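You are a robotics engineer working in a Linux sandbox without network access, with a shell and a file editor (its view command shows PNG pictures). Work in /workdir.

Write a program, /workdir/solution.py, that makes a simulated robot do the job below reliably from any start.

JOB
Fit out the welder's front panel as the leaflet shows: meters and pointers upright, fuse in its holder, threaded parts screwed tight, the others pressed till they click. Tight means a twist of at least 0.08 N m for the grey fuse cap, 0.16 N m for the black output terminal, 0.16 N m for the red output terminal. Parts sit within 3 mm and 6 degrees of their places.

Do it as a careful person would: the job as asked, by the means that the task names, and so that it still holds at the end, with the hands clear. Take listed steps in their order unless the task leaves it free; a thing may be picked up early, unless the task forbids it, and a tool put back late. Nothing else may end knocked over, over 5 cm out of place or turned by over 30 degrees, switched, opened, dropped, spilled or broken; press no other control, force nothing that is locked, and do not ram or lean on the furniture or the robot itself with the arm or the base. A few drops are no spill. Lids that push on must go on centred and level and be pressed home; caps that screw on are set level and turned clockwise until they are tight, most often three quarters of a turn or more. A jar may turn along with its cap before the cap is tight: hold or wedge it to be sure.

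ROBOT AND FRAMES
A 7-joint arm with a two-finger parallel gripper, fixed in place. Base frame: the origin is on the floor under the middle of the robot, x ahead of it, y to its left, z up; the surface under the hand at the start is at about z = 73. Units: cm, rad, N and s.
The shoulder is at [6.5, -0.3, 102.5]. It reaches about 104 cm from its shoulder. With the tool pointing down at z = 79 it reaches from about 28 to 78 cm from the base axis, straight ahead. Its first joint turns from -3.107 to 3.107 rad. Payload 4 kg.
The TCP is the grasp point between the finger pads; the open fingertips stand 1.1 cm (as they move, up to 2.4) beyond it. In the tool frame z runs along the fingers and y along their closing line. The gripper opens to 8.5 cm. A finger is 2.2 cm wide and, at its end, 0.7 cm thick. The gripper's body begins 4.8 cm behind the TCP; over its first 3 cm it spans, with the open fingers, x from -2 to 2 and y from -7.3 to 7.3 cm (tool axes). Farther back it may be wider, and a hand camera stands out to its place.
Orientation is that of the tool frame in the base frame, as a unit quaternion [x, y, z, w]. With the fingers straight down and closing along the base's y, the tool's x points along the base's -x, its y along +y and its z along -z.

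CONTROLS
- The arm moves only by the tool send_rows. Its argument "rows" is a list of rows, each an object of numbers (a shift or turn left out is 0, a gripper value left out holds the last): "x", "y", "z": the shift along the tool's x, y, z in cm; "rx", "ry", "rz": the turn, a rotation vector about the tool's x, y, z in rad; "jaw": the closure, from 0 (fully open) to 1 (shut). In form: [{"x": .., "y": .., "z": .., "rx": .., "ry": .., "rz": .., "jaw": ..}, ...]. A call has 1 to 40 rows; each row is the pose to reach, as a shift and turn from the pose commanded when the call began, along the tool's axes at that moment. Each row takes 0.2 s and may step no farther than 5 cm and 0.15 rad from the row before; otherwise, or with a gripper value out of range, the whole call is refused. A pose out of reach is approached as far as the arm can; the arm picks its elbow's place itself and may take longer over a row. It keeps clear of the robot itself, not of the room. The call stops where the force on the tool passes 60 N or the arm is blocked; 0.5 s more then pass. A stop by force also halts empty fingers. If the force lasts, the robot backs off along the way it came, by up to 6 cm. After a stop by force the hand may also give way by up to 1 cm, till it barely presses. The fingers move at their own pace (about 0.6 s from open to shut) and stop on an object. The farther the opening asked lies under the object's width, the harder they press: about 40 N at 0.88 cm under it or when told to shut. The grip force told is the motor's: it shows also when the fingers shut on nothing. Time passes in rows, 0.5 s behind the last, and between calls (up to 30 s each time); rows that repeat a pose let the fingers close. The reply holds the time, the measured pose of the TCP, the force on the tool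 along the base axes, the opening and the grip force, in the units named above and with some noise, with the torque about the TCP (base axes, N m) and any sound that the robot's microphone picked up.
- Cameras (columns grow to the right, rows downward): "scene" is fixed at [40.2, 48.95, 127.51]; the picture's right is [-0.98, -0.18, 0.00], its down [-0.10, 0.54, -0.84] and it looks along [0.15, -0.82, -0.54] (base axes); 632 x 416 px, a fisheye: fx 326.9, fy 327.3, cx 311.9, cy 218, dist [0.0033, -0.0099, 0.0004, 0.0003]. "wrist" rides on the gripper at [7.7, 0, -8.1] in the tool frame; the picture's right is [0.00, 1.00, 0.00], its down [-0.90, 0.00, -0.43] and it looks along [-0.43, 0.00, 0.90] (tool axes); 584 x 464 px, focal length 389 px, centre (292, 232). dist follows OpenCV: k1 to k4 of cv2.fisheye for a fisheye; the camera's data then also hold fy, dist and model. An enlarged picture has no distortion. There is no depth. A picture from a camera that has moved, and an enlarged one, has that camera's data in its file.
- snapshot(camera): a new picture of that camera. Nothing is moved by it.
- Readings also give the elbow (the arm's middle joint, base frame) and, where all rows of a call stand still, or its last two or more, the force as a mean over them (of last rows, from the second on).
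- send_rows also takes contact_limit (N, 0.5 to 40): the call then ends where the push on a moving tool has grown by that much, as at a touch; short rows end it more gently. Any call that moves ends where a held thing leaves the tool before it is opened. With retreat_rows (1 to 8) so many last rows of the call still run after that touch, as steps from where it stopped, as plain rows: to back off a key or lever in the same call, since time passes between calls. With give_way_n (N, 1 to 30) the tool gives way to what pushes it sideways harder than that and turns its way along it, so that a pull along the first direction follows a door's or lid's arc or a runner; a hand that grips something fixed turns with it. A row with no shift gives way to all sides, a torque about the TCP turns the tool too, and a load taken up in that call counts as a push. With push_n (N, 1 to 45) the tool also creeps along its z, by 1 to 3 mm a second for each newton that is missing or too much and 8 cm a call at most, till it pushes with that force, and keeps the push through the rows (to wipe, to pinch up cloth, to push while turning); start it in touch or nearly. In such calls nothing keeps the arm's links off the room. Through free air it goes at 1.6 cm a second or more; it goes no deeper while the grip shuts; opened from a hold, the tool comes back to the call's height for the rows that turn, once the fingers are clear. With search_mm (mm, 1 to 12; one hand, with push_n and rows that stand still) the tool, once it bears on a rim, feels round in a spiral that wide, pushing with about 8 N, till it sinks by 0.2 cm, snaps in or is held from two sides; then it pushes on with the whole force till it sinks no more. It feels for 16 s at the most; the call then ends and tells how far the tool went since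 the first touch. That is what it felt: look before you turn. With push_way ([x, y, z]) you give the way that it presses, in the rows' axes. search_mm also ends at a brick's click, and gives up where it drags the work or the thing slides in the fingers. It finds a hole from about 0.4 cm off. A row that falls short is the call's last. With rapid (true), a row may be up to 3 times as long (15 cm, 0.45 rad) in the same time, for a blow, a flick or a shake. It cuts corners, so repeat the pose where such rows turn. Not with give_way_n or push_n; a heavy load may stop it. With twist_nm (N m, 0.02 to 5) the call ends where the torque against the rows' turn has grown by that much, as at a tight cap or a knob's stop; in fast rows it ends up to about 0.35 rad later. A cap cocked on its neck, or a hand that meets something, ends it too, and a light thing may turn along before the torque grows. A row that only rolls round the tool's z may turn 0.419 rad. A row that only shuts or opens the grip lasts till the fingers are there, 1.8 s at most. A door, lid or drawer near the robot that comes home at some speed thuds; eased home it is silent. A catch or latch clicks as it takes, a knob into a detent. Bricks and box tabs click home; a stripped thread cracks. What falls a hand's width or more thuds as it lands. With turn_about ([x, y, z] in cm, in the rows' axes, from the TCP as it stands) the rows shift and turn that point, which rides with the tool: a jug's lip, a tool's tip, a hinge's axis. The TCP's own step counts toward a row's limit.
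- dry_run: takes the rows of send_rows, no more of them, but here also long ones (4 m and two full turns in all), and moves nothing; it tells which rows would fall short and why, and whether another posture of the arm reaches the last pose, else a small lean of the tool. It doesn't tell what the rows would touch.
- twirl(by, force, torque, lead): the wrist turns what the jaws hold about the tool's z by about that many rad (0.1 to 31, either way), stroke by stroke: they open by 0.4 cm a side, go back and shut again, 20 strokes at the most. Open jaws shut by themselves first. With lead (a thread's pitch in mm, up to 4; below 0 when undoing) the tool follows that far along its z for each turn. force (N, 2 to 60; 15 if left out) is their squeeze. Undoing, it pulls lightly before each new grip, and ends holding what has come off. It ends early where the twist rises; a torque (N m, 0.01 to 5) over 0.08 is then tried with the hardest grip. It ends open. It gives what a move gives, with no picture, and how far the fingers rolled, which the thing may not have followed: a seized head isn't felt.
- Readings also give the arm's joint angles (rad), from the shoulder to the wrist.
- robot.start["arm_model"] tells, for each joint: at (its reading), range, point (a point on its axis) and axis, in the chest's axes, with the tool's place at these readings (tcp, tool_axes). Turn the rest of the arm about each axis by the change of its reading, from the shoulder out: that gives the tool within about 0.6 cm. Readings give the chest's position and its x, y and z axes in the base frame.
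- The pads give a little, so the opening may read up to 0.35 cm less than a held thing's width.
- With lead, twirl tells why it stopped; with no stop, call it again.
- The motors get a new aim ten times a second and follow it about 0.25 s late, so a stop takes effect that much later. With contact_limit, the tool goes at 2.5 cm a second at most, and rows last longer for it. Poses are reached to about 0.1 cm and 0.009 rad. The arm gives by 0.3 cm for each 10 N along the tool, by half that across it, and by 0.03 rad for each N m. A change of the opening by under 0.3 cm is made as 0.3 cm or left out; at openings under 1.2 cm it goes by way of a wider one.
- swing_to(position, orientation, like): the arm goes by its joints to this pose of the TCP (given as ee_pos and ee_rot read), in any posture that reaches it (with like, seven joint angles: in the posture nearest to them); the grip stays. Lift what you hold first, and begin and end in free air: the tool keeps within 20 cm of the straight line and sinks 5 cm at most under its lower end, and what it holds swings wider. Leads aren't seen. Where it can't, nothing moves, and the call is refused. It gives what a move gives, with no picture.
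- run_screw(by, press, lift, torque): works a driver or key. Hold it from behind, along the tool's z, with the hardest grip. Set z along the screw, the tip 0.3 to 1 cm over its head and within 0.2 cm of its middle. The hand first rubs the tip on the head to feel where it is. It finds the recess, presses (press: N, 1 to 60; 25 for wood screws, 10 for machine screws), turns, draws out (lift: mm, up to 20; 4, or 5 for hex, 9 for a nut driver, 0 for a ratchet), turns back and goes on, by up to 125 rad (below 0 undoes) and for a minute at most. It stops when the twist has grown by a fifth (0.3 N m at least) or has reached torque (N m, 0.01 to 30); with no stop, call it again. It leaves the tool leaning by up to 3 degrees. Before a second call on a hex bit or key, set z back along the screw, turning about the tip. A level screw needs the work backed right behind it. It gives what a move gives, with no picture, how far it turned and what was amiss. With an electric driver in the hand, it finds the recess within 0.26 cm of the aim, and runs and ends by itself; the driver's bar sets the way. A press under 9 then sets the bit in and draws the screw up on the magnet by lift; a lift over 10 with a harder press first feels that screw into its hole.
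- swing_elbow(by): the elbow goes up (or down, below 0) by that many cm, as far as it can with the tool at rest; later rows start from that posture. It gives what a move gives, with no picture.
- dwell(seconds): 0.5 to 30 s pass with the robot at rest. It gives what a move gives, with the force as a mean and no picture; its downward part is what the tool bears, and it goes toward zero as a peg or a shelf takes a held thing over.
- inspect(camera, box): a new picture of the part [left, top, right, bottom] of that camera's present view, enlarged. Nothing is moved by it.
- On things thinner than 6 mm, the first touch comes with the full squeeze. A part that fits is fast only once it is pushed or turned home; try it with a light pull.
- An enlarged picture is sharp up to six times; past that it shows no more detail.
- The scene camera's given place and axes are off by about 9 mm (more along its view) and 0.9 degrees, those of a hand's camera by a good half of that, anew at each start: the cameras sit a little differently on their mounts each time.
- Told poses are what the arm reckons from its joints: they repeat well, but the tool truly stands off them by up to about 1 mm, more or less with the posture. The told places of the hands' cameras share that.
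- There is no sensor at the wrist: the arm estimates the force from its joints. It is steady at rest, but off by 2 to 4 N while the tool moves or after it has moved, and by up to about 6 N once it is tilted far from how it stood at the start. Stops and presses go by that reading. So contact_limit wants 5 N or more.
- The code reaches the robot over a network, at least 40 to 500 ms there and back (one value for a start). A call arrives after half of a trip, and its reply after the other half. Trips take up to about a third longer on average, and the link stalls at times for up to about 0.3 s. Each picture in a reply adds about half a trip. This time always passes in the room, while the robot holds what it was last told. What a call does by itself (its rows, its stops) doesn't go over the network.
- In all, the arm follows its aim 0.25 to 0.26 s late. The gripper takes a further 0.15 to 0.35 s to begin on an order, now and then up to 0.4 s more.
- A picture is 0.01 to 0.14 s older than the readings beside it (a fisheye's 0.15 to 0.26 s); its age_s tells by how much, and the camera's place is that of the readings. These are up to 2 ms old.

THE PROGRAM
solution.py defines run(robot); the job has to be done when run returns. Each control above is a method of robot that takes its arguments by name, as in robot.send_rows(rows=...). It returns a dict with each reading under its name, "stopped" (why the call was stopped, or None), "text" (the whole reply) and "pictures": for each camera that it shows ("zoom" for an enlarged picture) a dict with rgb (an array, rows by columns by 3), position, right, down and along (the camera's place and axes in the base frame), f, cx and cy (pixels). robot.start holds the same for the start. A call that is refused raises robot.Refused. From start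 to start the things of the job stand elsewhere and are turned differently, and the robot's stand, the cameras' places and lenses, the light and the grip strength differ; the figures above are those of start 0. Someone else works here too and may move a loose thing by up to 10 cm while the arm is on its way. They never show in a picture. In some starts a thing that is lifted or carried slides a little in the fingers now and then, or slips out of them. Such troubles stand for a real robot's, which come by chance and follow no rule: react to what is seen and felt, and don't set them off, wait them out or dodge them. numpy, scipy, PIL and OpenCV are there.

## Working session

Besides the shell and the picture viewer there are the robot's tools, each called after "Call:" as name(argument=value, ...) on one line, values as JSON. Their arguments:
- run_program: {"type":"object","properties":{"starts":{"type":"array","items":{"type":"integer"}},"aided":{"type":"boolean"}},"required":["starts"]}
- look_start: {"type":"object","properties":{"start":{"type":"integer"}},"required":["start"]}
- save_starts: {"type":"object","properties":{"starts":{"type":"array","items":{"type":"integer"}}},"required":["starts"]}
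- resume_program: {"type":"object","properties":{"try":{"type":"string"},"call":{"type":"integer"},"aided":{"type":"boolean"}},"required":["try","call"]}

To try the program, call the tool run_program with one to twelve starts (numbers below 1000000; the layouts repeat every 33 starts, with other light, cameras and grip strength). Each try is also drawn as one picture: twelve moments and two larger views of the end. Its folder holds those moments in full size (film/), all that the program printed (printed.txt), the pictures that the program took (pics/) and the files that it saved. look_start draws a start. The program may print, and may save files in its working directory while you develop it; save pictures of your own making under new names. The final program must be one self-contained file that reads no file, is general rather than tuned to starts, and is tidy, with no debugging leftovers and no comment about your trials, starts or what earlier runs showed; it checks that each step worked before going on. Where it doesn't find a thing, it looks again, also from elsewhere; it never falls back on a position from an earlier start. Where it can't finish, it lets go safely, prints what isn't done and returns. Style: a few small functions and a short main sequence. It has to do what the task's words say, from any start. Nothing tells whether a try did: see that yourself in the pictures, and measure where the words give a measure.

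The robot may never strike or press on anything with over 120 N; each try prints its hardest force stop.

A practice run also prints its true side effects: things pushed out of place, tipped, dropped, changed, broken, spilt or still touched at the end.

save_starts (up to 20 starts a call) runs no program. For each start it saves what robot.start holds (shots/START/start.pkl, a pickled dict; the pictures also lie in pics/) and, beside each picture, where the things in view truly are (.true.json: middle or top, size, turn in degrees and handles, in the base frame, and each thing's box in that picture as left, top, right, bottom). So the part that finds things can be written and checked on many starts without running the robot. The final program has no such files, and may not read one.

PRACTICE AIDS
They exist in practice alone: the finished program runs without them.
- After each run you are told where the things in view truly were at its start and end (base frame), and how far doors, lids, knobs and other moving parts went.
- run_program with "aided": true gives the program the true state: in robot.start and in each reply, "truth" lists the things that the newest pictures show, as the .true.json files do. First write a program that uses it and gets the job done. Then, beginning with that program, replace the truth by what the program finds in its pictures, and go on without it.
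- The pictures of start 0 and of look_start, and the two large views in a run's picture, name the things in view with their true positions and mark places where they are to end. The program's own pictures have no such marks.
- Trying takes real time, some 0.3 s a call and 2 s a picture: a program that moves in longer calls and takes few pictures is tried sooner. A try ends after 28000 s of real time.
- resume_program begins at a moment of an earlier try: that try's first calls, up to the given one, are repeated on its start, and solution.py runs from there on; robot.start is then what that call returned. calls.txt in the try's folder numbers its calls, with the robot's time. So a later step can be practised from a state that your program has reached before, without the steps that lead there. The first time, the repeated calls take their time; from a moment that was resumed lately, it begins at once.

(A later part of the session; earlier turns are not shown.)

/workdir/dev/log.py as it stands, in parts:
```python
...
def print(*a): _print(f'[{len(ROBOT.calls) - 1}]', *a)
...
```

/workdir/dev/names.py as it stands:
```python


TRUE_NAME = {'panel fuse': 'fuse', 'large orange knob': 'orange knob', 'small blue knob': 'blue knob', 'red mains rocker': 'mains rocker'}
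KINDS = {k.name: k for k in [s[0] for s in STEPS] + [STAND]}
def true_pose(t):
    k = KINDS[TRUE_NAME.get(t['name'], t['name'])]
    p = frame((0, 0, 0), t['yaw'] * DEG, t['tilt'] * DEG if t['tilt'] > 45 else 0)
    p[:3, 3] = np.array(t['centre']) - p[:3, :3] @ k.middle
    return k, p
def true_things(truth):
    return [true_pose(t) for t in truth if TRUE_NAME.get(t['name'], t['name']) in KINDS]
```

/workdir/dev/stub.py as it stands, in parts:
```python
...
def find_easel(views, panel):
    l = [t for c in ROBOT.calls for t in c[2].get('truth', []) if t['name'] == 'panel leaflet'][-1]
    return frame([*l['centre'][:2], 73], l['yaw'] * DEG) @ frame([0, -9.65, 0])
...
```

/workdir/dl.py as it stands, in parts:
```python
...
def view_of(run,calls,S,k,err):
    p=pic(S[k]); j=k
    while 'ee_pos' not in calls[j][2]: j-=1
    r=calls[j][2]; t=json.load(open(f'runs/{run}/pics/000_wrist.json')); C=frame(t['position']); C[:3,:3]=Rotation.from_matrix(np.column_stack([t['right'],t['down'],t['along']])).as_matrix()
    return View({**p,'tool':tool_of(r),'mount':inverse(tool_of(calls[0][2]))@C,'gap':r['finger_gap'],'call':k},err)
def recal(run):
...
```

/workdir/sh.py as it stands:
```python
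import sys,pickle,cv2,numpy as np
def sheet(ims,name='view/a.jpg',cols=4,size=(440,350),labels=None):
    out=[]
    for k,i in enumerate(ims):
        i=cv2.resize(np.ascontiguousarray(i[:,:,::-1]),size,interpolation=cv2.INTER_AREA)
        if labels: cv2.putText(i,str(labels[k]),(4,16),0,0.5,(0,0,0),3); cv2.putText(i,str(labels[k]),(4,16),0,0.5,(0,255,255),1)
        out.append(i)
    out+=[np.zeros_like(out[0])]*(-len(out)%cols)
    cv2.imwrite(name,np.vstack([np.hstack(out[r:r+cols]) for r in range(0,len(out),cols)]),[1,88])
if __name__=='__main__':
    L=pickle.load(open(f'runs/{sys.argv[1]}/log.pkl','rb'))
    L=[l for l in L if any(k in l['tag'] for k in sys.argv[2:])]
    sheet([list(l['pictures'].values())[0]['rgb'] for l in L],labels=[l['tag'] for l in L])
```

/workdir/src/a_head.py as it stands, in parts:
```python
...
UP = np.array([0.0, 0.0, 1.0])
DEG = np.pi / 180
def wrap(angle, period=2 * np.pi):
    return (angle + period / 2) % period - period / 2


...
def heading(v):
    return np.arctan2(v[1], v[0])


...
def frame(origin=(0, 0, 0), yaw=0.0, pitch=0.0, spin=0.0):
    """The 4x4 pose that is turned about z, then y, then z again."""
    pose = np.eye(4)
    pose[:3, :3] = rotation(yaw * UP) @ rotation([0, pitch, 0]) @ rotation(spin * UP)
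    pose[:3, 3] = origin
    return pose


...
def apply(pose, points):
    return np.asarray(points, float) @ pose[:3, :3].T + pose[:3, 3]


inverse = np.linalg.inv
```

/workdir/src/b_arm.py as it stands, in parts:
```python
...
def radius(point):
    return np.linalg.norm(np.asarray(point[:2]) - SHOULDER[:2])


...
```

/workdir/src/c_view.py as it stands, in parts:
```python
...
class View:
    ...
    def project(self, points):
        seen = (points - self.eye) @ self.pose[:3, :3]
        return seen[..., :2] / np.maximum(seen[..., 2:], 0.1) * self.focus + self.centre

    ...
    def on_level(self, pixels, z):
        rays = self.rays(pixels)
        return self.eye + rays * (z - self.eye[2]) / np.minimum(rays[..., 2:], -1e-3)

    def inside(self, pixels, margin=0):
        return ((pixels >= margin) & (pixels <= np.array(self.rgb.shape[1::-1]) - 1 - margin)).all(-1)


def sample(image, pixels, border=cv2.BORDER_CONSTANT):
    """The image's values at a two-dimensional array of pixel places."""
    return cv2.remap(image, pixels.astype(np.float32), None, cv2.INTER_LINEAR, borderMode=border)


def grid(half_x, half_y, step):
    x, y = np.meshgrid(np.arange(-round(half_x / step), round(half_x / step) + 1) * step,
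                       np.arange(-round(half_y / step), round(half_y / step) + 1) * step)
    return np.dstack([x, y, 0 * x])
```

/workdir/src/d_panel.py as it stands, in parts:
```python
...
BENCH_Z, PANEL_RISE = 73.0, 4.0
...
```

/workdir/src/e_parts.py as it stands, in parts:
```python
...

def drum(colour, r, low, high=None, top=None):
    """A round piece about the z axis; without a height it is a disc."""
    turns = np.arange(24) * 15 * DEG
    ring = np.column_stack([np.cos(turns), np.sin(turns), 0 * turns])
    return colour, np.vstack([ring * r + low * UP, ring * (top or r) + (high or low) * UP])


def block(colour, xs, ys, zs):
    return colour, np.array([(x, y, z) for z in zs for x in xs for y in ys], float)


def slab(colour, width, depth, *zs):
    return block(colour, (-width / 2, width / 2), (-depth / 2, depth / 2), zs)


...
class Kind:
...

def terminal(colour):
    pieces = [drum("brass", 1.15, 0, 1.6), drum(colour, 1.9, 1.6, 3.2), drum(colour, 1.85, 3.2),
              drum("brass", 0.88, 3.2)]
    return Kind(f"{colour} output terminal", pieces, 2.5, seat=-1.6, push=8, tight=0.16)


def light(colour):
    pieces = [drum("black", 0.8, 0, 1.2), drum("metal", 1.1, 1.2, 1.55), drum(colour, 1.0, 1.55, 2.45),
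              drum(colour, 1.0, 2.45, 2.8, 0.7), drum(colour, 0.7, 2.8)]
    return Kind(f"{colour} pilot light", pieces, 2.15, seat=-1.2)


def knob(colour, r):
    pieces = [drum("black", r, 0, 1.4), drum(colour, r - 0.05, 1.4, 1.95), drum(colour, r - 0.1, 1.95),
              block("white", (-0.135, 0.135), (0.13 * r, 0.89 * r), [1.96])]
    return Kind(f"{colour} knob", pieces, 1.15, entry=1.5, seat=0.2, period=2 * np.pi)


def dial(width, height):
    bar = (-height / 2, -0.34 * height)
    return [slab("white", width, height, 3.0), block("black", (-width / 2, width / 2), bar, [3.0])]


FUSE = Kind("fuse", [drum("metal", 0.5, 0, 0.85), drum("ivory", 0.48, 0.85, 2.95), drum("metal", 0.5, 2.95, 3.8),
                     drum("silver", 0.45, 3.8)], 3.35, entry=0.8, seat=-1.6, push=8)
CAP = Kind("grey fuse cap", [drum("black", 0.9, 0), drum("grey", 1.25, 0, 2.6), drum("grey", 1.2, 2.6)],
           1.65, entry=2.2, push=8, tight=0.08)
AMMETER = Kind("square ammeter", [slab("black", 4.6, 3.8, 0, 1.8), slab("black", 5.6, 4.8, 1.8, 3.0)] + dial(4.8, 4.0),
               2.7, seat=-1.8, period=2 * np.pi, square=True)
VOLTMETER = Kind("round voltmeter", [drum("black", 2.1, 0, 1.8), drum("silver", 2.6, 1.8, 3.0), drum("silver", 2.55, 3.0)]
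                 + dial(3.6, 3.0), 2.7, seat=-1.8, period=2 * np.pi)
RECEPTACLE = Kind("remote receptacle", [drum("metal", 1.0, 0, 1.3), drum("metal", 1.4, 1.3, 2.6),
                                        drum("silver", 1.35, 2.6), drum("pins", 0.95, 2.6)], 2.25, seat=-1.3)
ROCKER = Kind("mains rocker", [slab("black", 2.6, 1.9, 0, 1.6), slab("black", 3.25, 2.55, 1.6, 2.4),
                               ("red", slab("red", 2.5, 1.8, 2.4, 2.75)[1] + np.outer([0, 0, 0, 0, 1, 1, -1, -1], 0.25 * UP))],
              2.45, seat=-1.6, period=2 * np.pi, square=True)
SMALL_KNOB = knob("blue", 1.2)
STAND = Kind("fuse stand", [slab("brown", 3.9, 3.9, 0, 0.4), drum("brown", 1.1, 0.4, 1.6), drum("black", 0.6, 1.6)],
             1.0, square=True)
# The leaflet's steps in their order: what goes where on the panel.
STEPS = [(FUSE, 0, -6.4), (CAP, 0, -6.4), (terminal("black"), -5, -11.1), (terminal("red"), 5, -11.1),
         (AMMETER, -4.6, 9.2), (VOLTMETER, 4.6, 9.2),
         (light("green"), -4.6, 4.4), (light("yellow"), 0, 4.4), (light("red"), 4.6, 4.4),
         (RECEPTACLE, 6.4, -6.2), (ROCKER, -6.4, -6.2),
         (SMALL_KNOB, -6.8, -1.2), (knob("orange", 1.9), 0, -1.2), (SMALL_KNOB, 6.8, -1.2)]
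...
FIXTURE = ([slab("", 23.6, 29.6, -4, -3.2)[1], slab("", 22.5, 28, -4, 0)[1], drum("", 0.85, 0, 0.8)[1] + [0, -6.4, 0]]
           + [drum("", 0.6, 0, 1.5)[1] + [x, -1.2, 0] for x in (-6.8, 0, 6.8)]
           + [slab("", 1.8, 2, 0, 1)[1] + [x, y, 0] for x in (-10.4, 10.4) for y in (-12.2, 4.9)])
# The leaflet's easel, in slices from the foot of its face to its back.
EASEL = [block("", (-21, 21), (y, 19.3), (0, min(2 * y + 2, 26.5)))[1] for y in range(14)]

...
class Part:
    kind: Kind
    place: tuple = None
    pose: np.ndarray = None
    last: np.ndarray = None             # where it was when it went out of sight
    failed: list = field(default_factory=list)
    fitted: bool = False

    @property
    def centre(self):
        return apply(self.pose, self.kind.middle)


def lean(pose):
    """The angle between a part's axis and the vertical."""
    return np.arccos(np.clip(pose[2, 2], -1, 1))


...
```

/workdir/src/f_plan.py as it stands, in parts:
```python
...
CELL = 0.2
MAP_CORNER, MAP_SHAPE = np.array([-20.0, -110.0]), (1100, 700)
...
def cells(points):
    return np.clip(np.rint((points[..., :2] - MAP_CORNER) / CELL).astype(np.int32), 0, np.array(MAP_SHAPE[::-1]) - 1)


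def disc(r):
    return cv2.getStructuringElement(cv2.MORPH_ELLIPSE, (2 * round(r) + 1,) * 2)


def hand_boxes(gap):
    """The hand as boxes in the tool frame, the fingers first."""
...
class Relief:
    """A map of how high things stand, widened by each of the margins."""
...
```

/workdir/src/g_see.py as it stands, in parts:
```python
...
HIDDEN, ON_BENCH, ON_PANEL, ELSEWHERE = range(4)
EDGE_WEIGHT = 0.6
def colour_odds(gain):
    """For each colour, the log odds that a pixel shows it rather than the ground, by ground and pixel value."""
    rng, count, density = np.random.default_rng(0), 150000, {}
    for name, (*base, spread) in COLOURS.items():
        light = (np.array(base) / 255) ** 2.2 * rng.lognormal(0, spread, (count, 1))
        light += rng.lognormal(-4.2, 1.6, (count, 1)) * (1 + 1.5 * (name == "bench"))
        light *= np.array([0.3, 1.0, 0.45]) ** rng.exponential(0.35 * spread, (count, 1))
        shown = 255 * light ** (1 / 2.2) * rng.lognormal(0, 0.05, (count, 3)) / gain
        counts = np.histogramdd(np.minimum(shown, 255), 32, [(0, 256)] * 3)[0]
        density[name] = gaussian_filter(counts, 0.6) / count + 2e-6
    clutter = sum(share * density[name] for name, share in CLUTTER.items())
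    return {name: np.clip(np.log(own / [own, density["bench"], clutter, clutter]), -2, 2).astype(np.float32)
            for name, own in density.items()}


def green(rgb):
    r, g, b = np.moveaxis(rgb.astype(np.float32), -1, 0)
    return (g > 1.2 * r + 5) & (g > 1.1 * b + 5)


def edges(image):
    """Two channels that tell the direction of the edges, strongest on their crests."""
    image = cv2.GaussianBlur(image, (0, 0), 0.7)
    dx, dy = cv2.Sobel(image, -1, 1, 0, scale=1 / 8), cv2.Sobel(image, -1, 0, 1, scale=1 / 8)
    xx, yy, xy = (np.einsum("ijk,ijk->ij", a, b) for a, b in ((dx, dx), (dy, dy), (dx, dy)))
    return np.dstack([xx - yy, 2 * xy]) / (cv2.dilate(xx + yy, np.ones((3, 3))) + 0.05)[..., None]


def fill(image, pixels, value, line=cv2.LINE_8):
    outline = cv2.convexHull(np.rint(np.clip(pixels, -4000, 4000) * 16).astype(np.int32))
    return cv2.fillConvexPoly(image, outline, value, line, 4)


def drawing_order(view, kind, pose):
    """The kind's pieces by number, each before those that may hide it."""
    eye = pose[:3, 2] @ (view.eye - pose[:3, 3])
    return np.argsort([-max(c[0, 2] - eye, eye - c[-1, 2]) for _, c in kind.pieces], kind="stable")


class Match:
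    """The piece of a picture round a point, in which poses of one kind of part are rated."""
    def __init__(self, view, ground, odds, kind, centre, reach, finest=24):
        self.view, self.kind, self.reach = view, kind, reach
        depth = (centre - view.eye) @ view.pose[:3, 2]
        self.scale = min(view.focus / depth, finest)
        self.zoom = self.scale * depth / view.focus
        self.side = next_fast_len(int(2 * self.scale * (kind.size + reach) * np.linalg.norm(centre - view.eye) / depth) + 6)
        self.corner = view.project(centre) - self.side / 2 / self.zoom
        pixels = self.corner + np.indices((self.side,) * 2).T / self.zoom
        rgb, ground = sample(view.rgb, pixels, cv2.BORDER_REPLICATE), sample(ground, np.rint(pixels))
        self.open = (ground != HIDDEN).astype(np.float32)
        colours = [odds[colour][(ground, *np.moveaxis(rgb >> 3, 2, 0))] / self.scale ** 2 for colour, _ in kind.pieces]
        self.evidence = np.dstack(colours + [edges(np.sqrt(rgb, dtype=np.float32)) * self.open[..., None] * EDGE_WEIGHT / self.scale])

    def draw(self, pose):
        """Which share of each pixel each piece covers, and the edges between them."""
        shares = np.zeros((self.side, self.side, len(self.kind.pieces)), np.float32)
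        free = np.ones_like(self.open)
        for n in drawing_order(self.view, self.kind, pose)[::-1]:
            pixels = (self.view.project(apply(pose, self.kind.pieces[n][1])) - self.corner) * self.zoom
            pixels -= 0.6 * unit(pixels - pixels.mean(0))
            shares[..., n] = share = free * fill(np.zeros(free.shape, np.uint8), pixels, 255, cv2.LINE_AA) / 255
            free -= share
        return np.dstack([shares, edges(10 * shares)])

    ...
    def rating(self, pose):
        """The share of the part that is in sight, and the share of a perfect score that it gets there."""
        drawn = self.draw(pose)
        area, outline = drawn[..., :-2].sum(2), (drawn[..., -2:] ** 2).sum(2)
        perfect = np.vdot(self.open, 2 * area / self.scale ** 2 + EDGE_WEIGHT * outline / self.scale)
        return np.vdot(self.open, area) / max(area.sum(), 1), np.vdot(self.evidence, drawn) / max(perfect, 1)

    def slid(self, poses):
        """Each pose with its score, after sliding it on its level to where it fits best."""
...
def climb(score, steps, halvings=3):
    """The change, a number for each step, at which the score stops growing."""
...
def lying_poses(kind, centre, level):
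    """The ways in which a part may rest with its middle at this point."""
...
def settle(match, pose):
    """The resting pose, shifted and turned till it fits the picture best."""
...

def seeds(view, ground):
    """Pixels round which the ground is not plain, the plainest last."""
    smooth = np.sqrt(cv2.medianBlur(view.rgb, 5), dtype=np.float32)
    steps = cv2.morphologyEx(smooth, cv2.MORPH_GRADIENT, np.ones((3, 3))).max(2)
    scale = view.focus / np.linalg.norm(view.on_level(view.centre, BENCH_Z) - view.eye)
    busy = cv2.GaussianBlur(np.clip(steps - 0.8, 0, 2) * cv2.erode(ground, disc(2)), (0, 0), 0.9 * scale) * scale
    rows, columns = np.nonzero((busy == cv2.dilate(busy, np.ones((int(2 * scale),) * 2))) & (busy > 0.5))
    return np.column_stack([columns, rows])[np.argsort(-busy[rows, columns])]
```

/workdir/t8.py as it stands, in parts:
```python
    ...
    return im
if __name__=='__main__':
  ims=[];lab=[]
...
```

View /workdir/view/a.jpg

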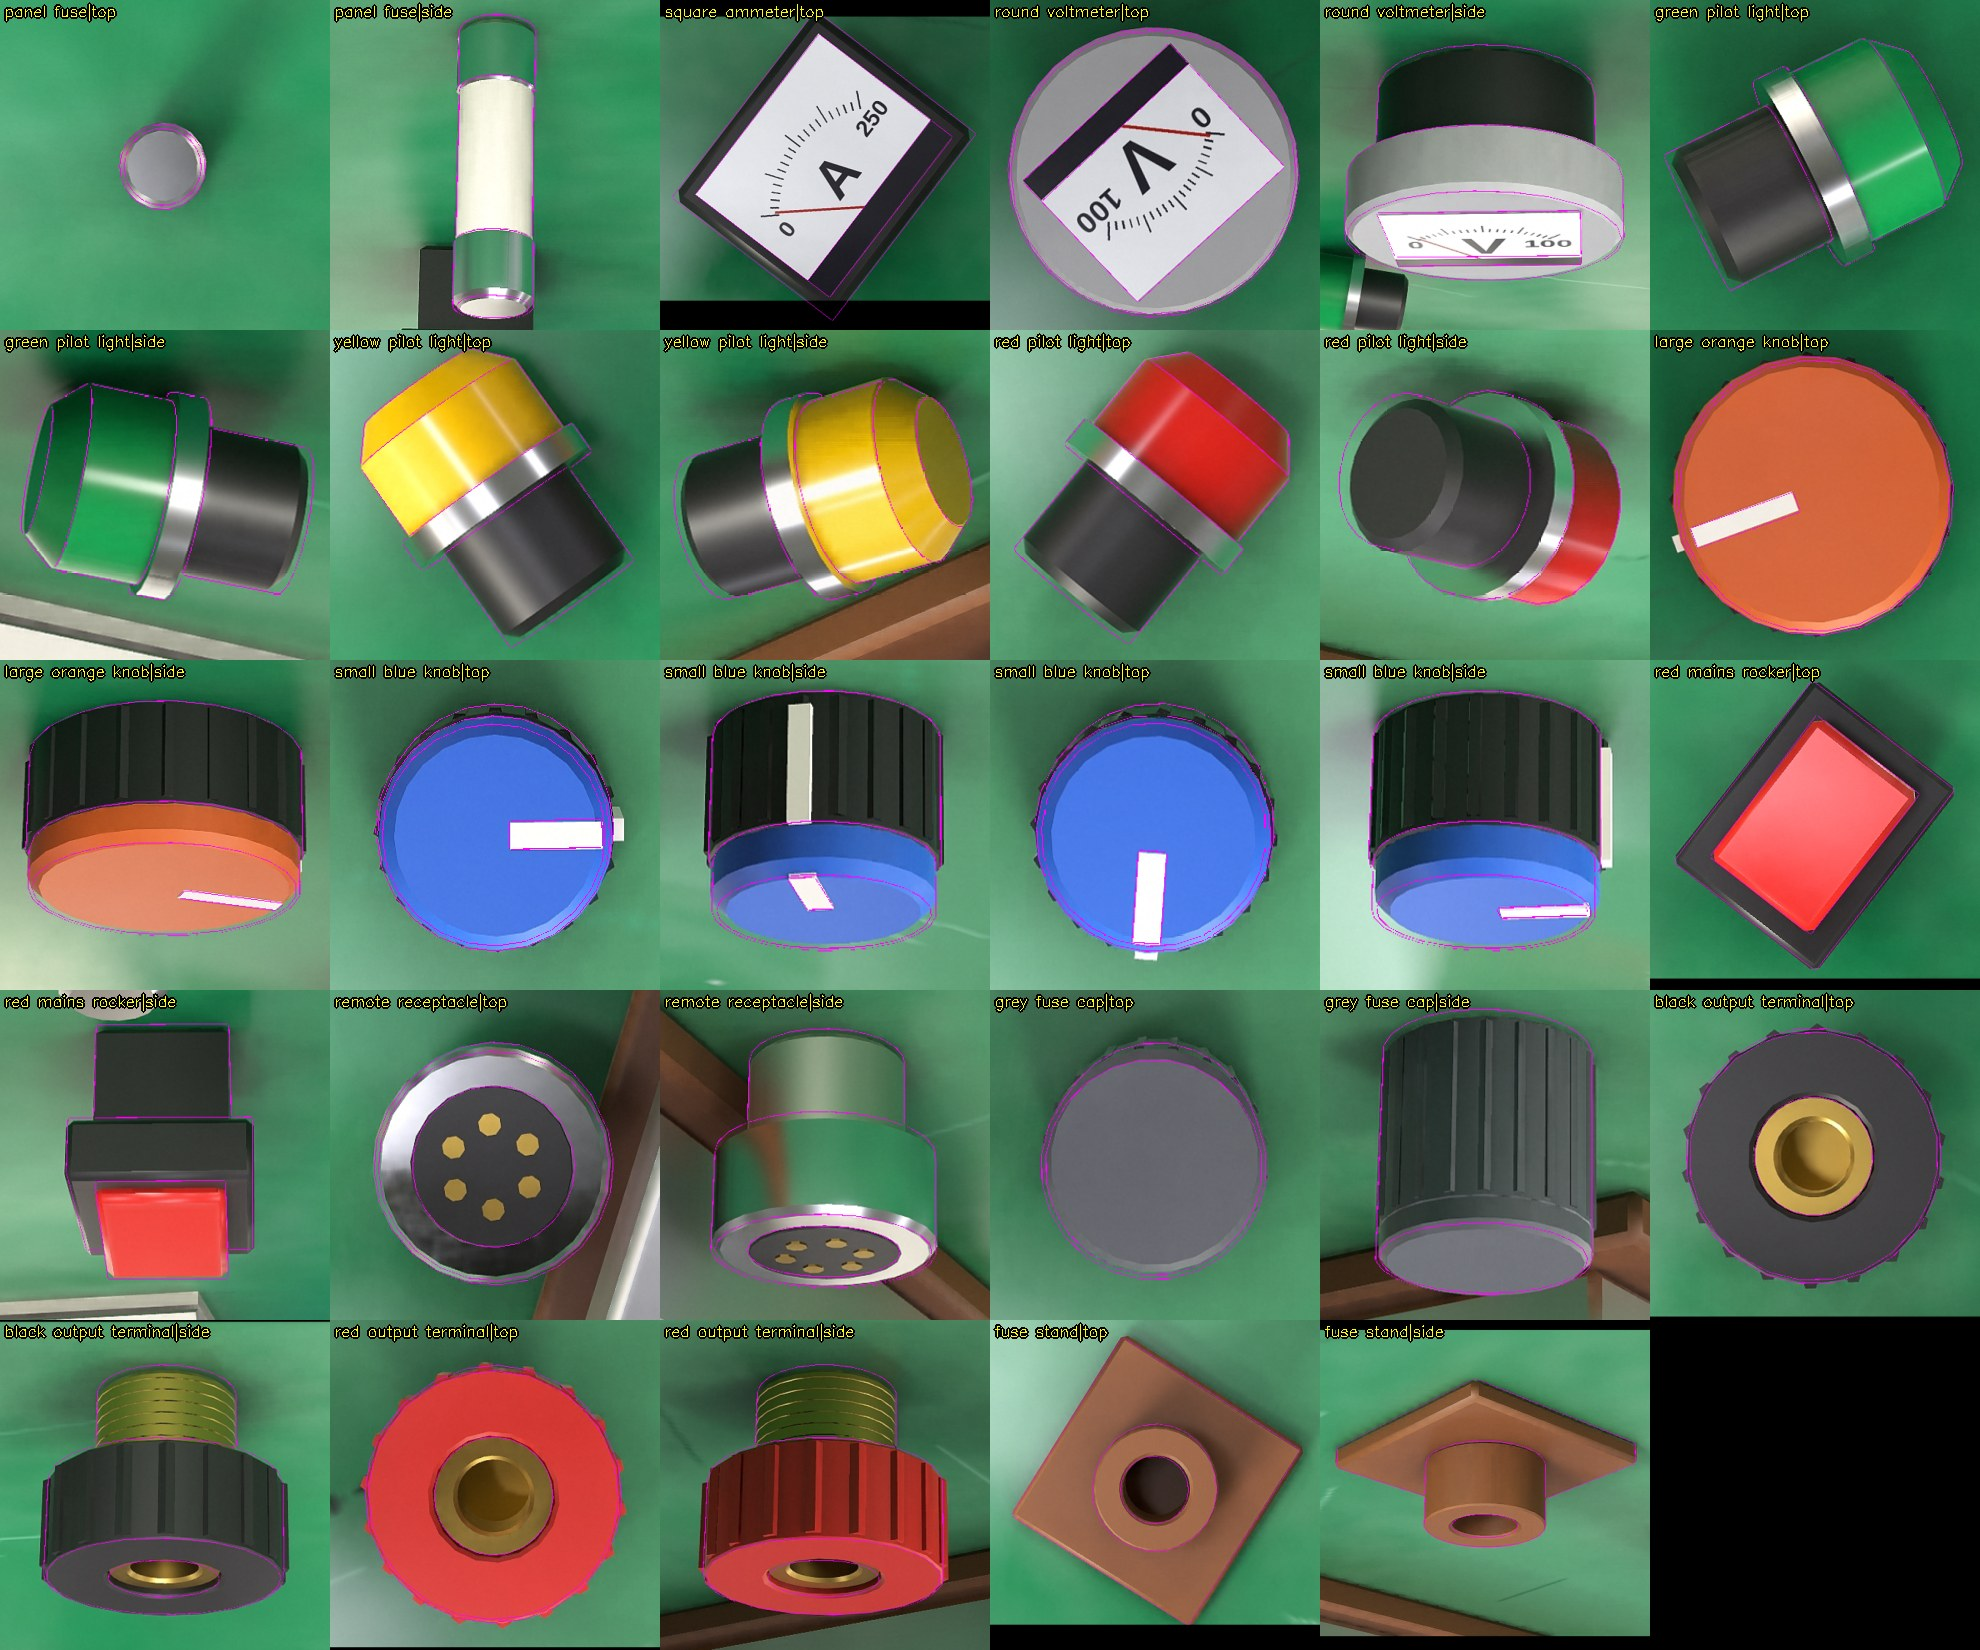

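```bash
cd /workdir && python - <<'E'
s=open('src/e_parts.py').read()
a=s.index('def drum('); b=s.index('def block(')
s=s[:a]+'''def drum(colour, r, low, high=None, bevel=0.1):
    """A round piece about the z axis with a bevelled top; without a height it is a disc."""
    turns = np.arange(24) * 15 * DEG
    ring = np.column_stack([np.cos(turns), np.sin(turns), 0 * turns])
    levels = [(r, low)] if high is None else [(r, low), (r, high - bevel), (r - bevel, high)]
    return colour, np.vstack([ring * width + z * UP for width, z in levels])


'''+s[b:]
a=s.index('def terminal('); b=s.index('# The leaflet\'s steps')
s=s[:a]+'''def terminal(colour):
    pieces = [drum("brass", 1.15, 0, 1.6, 0), drum(colour, 1.92, 1.6, 3.2, 0.05), drum(colour, 1.87, 3.2), drum("brass", 0.88, 3.2)]
    return Kind(f"{colour} output terminal", pieces, 2.5, seat=-1.6, push=8, tight=0.16)


def light(colour):
    pieces = [drum("black", 0.8, 0.04, 1.22, 0), drum("metal", 1.1, 1.22, 1.55, 0), drum(colour, 1.0, 1.55, 2.8, 0.32),
              drum(colour, 0.68, 2.8)]
    return Kind(f"{colour} pilot light", pieces, 2.15, seat=-1.2)


def knob(colour, r):
    pieces = [drum("black", r, 0, 1.4, 0), drum(colour, r - 0.04, 1.4, 1.95, 0.12), drum(colour, r - 0.16, 1.95),
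              block("white", (-0.135, 0.135), (0.13 * r, 0.89 * r), [1.97])]
    return Kind(f"{colour} knob", pieces, 1.15, entry=1.5, seat=0.2, period=2 * np.pi)


def dial(width, height):
    bar = (-height / 2, -0.34 * height)
    return [slab("white", width, height, 3.0), block("black", (-width / 2, width / 2), bar, [3.0])]


FUSE = Kind("fuse", [drum("metal", 0.5, 0, 0.85, 0), drum("ivory", 0.48, 0.85, 2.95, 0), drum("metal", 0.5, 2.95, 3.8),
                     drum("silver", 0.42, 3.8)], 3.35, entry=0.8, seat=-1.6, push=8)
CAP = Kind("grey fuse cap", [drum("black", 0.9, 0), drum("grey", 1.25, 0, 2.6), drum("grey", 1.15, 2.6)],
           1.65, entry=2.2, push=8, tight=0.08)
AMMETER = Kind("square ammeter", [slab("black", 4.6, 3.8, 0, 1.8), slab("black", 5.55, 4.75, 1.8, 2.9)] + dial(4.8, 4.0),
               2.7, seat=-1.8, period=2 * np.pi, square=True)
VOLTMETER = Kind("round voltmeter", [drum("black", 2.1, 0, 1.8, 0), drum("silver", 2.6, 1.8, 3.0), drum("silver", 2.5, 3.0)]
                 + dial(3.6, 3.0), 2.7, seat=-1.8, period=2 * np.pi)
RECEPTACLE = Kind("remote receptacle", [drum("metal", 1.0, 0, 1.3, 0), drum("metal", 1.4, 1.3, 2.6),
                                        drum("silver", 1.3, 2.6), drum("pins", 0.95, 2.6)], 2.25, seat=-1.3)
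KEY = slab("red", 2.5, 1.8, 2.4, 2.75)[1] + np.outer([0, 0, 0, 0, 1, 1, -1, -1], 0.25 * UP)
ROCKER = Kind("mains rocker", [slab("black", 2.6, 1.9, 0, 1.6), slab("black", 3.2, 2.5, 1.6, 2.4), ("red", KEY)],
              2.45, seat=-1.6, period=2 * np.pi, square=True)
SMALL_KNOB = knob("blue", 1.2)
STAND = Kind("fuse stand", [slab("brown", 3.9, 3.9, 0, 0.4), drum("brown", 1.1, 0.4, 1.6, 0), drum("black", 0.6, 1.6)],
             1.0, square=True)
'''+s[b:]
s=s.replace('''# The leaflet's easel, in slices from the foot of its face to its back.
EASEL = [block("", (-21, 21), (y, 19.3), (0, min(2 * y + 2, 26.5)))[1] for y in range(14)]''',
'''# The leaflet's easel, from the foot of its face to its back, and the same in upright slices.
EASEL = np.array([(x, y, z) for x in (-21, 21) for y, z in ((0, 0), (13.4, 26.5), (19.3, 0))])
EASEL_SLICES = [block("", (-21, 21), (y, 19.3), (0, min(2 * y + 2, 26.5)))[1] for y in range(14)]''')
s=s.replace('''    failed: list = field''','''    quality: float = 0.0                # how well it matched the picture that it was last seen in
    failed: list = field''')
open('src/e_parts.py','w').write(s)

s=open('src/c_view.py').read()
s=s.replace('''    def inside(self''','''    def cover(self, image, corners, value):
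        """Paints a convex solid into the image, as far as it lies before the camera."""
        depth = (corners - self.eye) @ self.pose[:3, 2] - 1
        front = depth > 0
        share = depth[front, None] / (depth[front, None] - depth[~front])
        cuts = corners[front, None] + share[..., None] * (corners[~front] - corners[front, None])
        return fill(image, self.project(np.vstack([corners[front], cuts.reshape(-1, 3)])), value) if front.any() else image

    def blank(self, value=0):
        return np.full(self.rgb.shape[:2], value, np.uint8)

    def inside(self''')
s=s.replace('''def sample(image''','''def fill(image, pixels, value, line=cv2.LINE_8):
    return cv2.fillConvexPoly(image, cv2.convexHull(np.rint(pixels * 16).astype(np.int32)), value, line, 4)


def sample(image''')
open('src/c_view.py','w').write(s)

s=open('src/g_see.py').read()
a=s.index('def fill('); b=s.index('def drawing_order')
s=s[:a]+s[b:]
s=s.replace('''    clutter = sum(''','''    density["metal"] = (density["metal"] + density["bench"]) / 2
    clutter = sum(''')
s=s.replace('''        self.evidence = np.dstack(colours + [edges(np.sqrt(rgb, dtype=np.float32)) * self.open[..., None] * EDGE_WEIGHT / self.scale])
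''','''        lines = edges(np.sqrt(rgb, dtype=np.float32)) * self.open[..., None] * EDGE_WEIGHT / self.scale
        self.evidence = np.dstack(colours + [-np.max(colours, 0).clip(0), lines])
''')
s=s.replace('''"""Which share of each pixel each piece covers, and the edges between them."""''','''"""Which share of each pixel each piece covers, the margin round them and their edges."""''')
s=s.replace('''        return np.dstack([shares, edges(10 * shares)])''','''        return np.dstack([shares, free - cv2.erode(free, disc(0.35 * self.scale)), edges(10 * shares)])''')
s=s.replace("area, outline = drawn[..., :-2].sum(2)","area, outline = drawn[..., :-3].sum(2)")
s=s.replace('''def seeds(view''','''def usual(kind, pose):
    """A factor in favour of the ways in which parts mostly rest."""
    return 1.0 if pose[2, 2] > 0.99 or (kind.size < 2 and abs(pose[2, 2] + 0.05) < 0.07) else 0.92


def locate(view, ground, odds, kinds, centre, level, reach, expected=None):
    """Of these kinds, the one that best explains the picture round a point, with its pose and its quality."""
    ground = np.where((ground == ON_PANEL) & (level < BENCH_Z + 1), HIDDEN, ground).astype(np.uint8)
    rough, fine = [], []
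    for kind in kinds:
        poses = list(lying_poses(kind, centre, level)) if expected is None else [expected]
        match = Match(view, ground, odds, kind, centre, reach + 0.4 * kind.size, finest=8)
        rough += sorted(((score * usual(kind, pose), kind, pose) for score, pose in match.slid(poses)), key=lambda r: -r[0])[:3]
    for _, kind, pose in sorted(rough, key=lambda r: -r[0])[:5]:
        match = Match(view, ground, odds, kind, apply(pose, kind.middle), 0.5)
        pose = settle(match, pose)
        fine.append((match.score(pose) * usual(kind, pose), kind, pose, match))
    _, kind, pose, match = max(fine, key=lambda f: f[0])
    shown, quality = match.rating(pose)
    return kind, pose, quality * min(shown / 0.6, 1)


def cover_hand(view, image):
    for box in hand_boxes(view.picture["gap"])[:8]:
        view.cover(image, apply(view.tool, block("", *box)[1]), HIDDEN)
    return image


def find_easel(views, panel):
    """The pose in which the leaflet's easel covers the most paper and the least of the bench."""
    votes = []
    for view in views:
        rgb = view.rgb.astype(np.float32)
        paper = (rgb[..., 0] > 0.93 * rgb[..., 1]) & (rgb[..., 2] > 0.6 * rgb[..., 0]) & (rgb[..., 0] > 125)
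        vote = paper - 2.0 * green(rgb) - 0.3
        votes.append(vote * cover_hand(view, view.cover(view.blank(1), apply(panel, FIXTURE[1]), 0)))

    def placed(change):
        return panel @ frame([change[0], change[1] + 20, -PANEL_RISE], change[2])

    def score(change):
        corners = apply(placed(change), EASEL)
        return sum(vote[::3, ::3][view.cover(view.blank(), corners, 1)[::3, ::3] > 0].sum() for view, vote in zip(views, votes))

    return placed(climb(score, [4, 3, 8 * DEG], 5))


def seeds(view''')
s=s.replace("cv2.erode(ground, disc(2))","cv2.erode(ground, disc(0.5 * scale))")
open('src/g_see.py','w').write(s)
E
cat > src/h_bench.py <<'E'


# ---------------------------------------------------------------- what is known of the bench

SURE, PLAUSIBLE = 0.55, 0.36        # qualities of a match


def panel_colour(views, panel):
    points = apply(panel, grid(9, 13, 0.5))
    return np.median(np.vstack([sample(view.rgb, view.project(points))[view.inside(view.project(points))]
                                for view in views]), axis=0)


class Bench:
    """The panel, the leaflet, the parts and the free surface, as last seen."""

    def __init__(self, panel, views):
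        self.panel = panel
        self.odds = colour_odds(70 / panel_colour(views, panel))
        self.easel = find_easel(views, panel)
        self.parts = [Part(kind, place) for kind, *place in STEPS]
        self.things = self.parts + [Part(STAND)]
        self.bare = np.zeros(MAP_SHAPE, np.uint8)
        for view in views:
            self.note_bare(view)
        for view in views:
            self.update(view)

    def solids(self, but=None):
        things = [thing for thing in self.things if thing is not but and thing.pose is not None]
        return [apply(thing.pose, c) for thing in things for _, c in thing.kind.pieces]

    def relief(self, but=None):
        fixed = [apply(self.panel, c) for c in FIXTURE] + [apply(self.easel, c) for c in EASEL_SLICES]
        return Relief(fixed + self.solids(but))

    def spots(self, but):
        """Places on the bench with plenty of bare surface round them."""
        bare = cv2.morphologyEx(self.bare, cv2.MORPH_CLOSE, disc(3 / CELL))
        bare[self.relief(but).layers[0] > BENCH_Z] = 0
        room = cv2.distanceTransform(bare, cv2.DIST_L2, 5) * CELL
        points = apply(frame(self.panel[:3, 3] - PANEL_RISE * UP), grid(50, 60, 2.5).reshape(-1, 3))
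        points = points[[38 < radius(point) < 64 for point in points]]
        room = room[tuple(cells(points).T[::-1])]
        return points[room >= min(6.5, room.max() - 0.5)]

    def note_bare(self, view):
        """Adds the bare surface that shows in the picture to the map, and draws the bench's outline anew."""
        points = np.dstack([np.indices(MAP_SHAPE[::-1]).T * CELL + MAP_CORNER, np.full(MAP_SHAPE, BENCH_Z)])
        near = np.linalg.norm(points - view.eye, axis=2) < 2 * (view.eye[2] - BENCH_Z)
        self.bare |= cv2.erode(sample(green(view.rgb).astype(np.uint8), view.project(points)) & near, disc(1))
        outlines = cv2.findContours(self.bare, cv2.RETR_EXTERNAL, cv2.CHAIN_APPROX_SIMPLE)[0]
        self.outline = points[tuple(cv2.convexHull(max(outlines, key=cv2.contourArea))[:, 0].T[::-1])]

    def ground(self, view, but=None):
        """What lies behind each pixel; the hand and the known things hide it."""
        image = view.cover(view.blank(ELSEWHERE), self.outline, ON_BENCH)
        for corners in (apply(self.easel, EASEL * 1.03), apply(self.panel, FIXTURE[0]), apply(self.panel, FIXTURE[1])):
            view.cover(image, corners, ELSEWHERE)
        view.cover(image, apply(self.panel, slab("", 22.5, 28, 0)[1]), ON_PANEL)
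        for corners in self.solids(but) + [apply(self.panel, c) for c in FIXTURE[2:]]:
            view.cover(image, corners, HIDDEN)
        return cover_hand(view, image)

    def follow(self, view, thing):
        """Brings a thing's pose up to date if it should show in the picture; forgets it if it is not there."""
        kind, level = thing.kind, apply(thing.pose, thing.kind.corners)[:, 2].min()
        level = BENCH_Z if level < BENCH_Z + 2 else self.panel[2, 3]
        if not view.inside(view.project(thing.centre), 5) or (thing.centre - view.eye) @ view.pose[:3, 2] < 5:
            return
        ground = self.ground(view, thing)
        ground[(ground == ON_PANEL) & (level == BENCH_Z)] = HIDDEN
        if Match(view, ground, self.odds, kind, thing.centre, 0.5, finest=8).rating(thing.pose)[0] < 0.7:
            return
        _, pose, quality = locate(view, ground, self.odds, [kind], thing.centre, level, 0.5)
        thing.last, thing.quality = thing.centre, quality
        thing.pose = pose if quality > PLAUSIBLE else None

    def discover(self, view):
        """Looks for things where the picture shows something that is not accounted for."""
        ground, loose = self.ground(view), [thing for thing in self.things if not thing.fitted]
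        for pixel in seeds(view, np.uint8(ground == ON_BENCH))[:14]:
            if ground[pixel[1], pixel[0]] != ON_BENCH:
                continue
            kinds = list(dict.fromkeys(thing.kind for thing in loose))
            kind, pose, quality = locate(view, ground, self.odds, kinds, view.on_level(pixel, BENCH_Z + 1.5), BENCH_Z, 0.6)
            thing = min((t for t in loose if t.kind is kind),
                        key=lambda t: 0 if t.pose is None else np.linalg.norm(t.pose[:3, 3] - pose[:3, 3]))
            if quality > (PLAUSIBLE if thing.pose is None else min(thing.quality, SURE)):
                thing.pose, thing.quality = pose, quality
                ground = self.ground(view)

    def update(self, view):
        self.note_bare(view)
        for thing in self.things:
            if thing.pose is not None and not thing.fitted:
                self.follow(view, thing)
        self.discover(view)
E
cat > t9.py <<'E'
from dl import *
def truth_at(calls,k):
    "latest truth per thing up to call k"
    return true_things(calls[k][2].get('truth',[]))
def show(view,bench,ground=True):
    im=view.rgb.copy(); g=bench.ground(view)
    e=cv2.morphologyEx(g,cv2.MORPH_GRADIENT,np.ones((2,2)))>0; im[e]=(255,0,255)
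    for t in bench.things:
        if t.pose is not None and view.inside(view.project(t.centre)):
            cv2.putText(im,f'{t.kind.name[:9]} {t.quality:.2f}',tuple((view.project(t.centre)+[-30,-16]).astype(int)),0,0.4,(255,255,0),1)
    return im
def errors(bench,truth,view=None):
    out=[]
    for k,p in truth:
        c=apply(p,k.middle)
        if view is not None and not view.inside(view.project(c),10): continue
        ts=[t for t in bench.things if t.kind is k and t.pose is not None]
        if not ts: out.append(f'{k.name}: MISSING'); continue
        t=min(ts,key=lambda t:np.linalg.norm(t.centre-c)); d=t.centre-c
        ang=np.arccos(np.clip(t.pose[:3,2]@p[:3,2],-1,1))/DEG
        sp=wrap(heading(t.pose[:3,1])-heading(p[:3,1]))/DEG if k.period and ang<5 else 0
        out.append(f'{k.name}: d={d.round(2)} axis={ang:.0f} spin={sp:.1f} q={t.quality:.2f}'+(' <<<' if np.linalg.norm(d[:2])>.4 or ang>12 or abs(sp)>5 else ''))
    return out
if __name__=='__main__':
    run=sys.argv[1]; calls,note,S,err,panel=recal(run)
    ks=[k for k in list(S)[1:] if run<'012' or 'survey' in calls[k][3]]
    V=[view_of(run,calls,S,k,err) for k in ks]
    L0=locate; n=[0]
    def locate(*a,**k):
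        t=time.time(); r=L0(*a,**k)
        if len(a[3])>1: n[0]+=1; print('   seed',a[4].round(0),r[0].name,round(lean(r[1])/DEG),round(r[2],2),round(time.time()-t,2))
        return r
    U0=Bench.update; ims=[]
    def U(self,view):
        print('view',view.picture['call']); U0(self,view); ims.append(show(view,self))
    Bench.update=U
    t=time.time(); b=Bench(panel,V); print('time',time.time()-t,n)
    l=[t for c in calls for t in c[2].get('truth', []) if t['name'] == 'panel leaflet'][0]
    e=frame([*l['centre'][:2], 73], l['yaw'] * DEG) @ frame([0, -9.65, 0]); print('easel',(inverse(e)@b.easel)[:2,3].round(1),round(heading((inverse(e)@b.easel)[:3,0])/DEG,1))
    T={}
    for k in ks:
        for kind,p in truth_at(calls,k): T[kind.name+str(p[:2,3].round(0))]=(kind,p)
    print('\n'.join(errors(b,T.values())))
    sheet(ims[:9],cols=3,size=(584,464))
E
python t9.py 013_start11
```

```text
view 7
view 10
view 13
view 16
view 19
view 22
view 25
view 28
view 31
view 34
time 49.60834264755249 [0]
easel [0.1 0.4] 0.1
square ammeter: d=[-0.01  0.06  0.  ] axis=0 spin=0.0 q=0.81
round voltmeter: d=[0.   0.12 0.  ] axis=0 spin=-0.0 q=0.72
green pilot light: d=[-0.1   0.18  0.01] axis=1 spin=0.0 q=0.45
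yellow pilot light: d=[-0.08  0.05  0.01] axis=3 spin=0.0 q=0.72
red pilot light: d=[0.08 0.15 0.01] axis=3 spin=0.0 q=0.65
orange knob: d=[ 0.03  0.12 -0.02] axis=0 spin=-1.5 q=0.83
blue knob: d=[ 0.02  0.15 -0.02] axis=0 spin=-3.7 q=0.70
blue knob: d=[ 0.06  0.05 -0.02] axis=0 spin=1.5 q=0.74
mains rocker: d=[0.06 0.06 0.  ] axis=0 spin=1.7 q=0.80
remote receptacle: d=[0.05 0.07 0.  ] axis=0 spin=0.0 q=0.54
grey fuse cap: d=[0.02 0.23 0.  ] axis=0 spin=0.0 q=0.89
black output terminal: d=[ 0.13 -0.17  0.  ] axis=0 spin=0.0 q=0.82
red output terminal: d=[-0.08  0.17  0.  ] axis=0 spin=0.0 q=0.82
fuse stand: d=[0.07 0.01 0.  ] axis=0 spin=0.0 q=0.90
fuse: d=[0.07 0.19 0.  ] axis=0 spin=0.0 q=0.64
```

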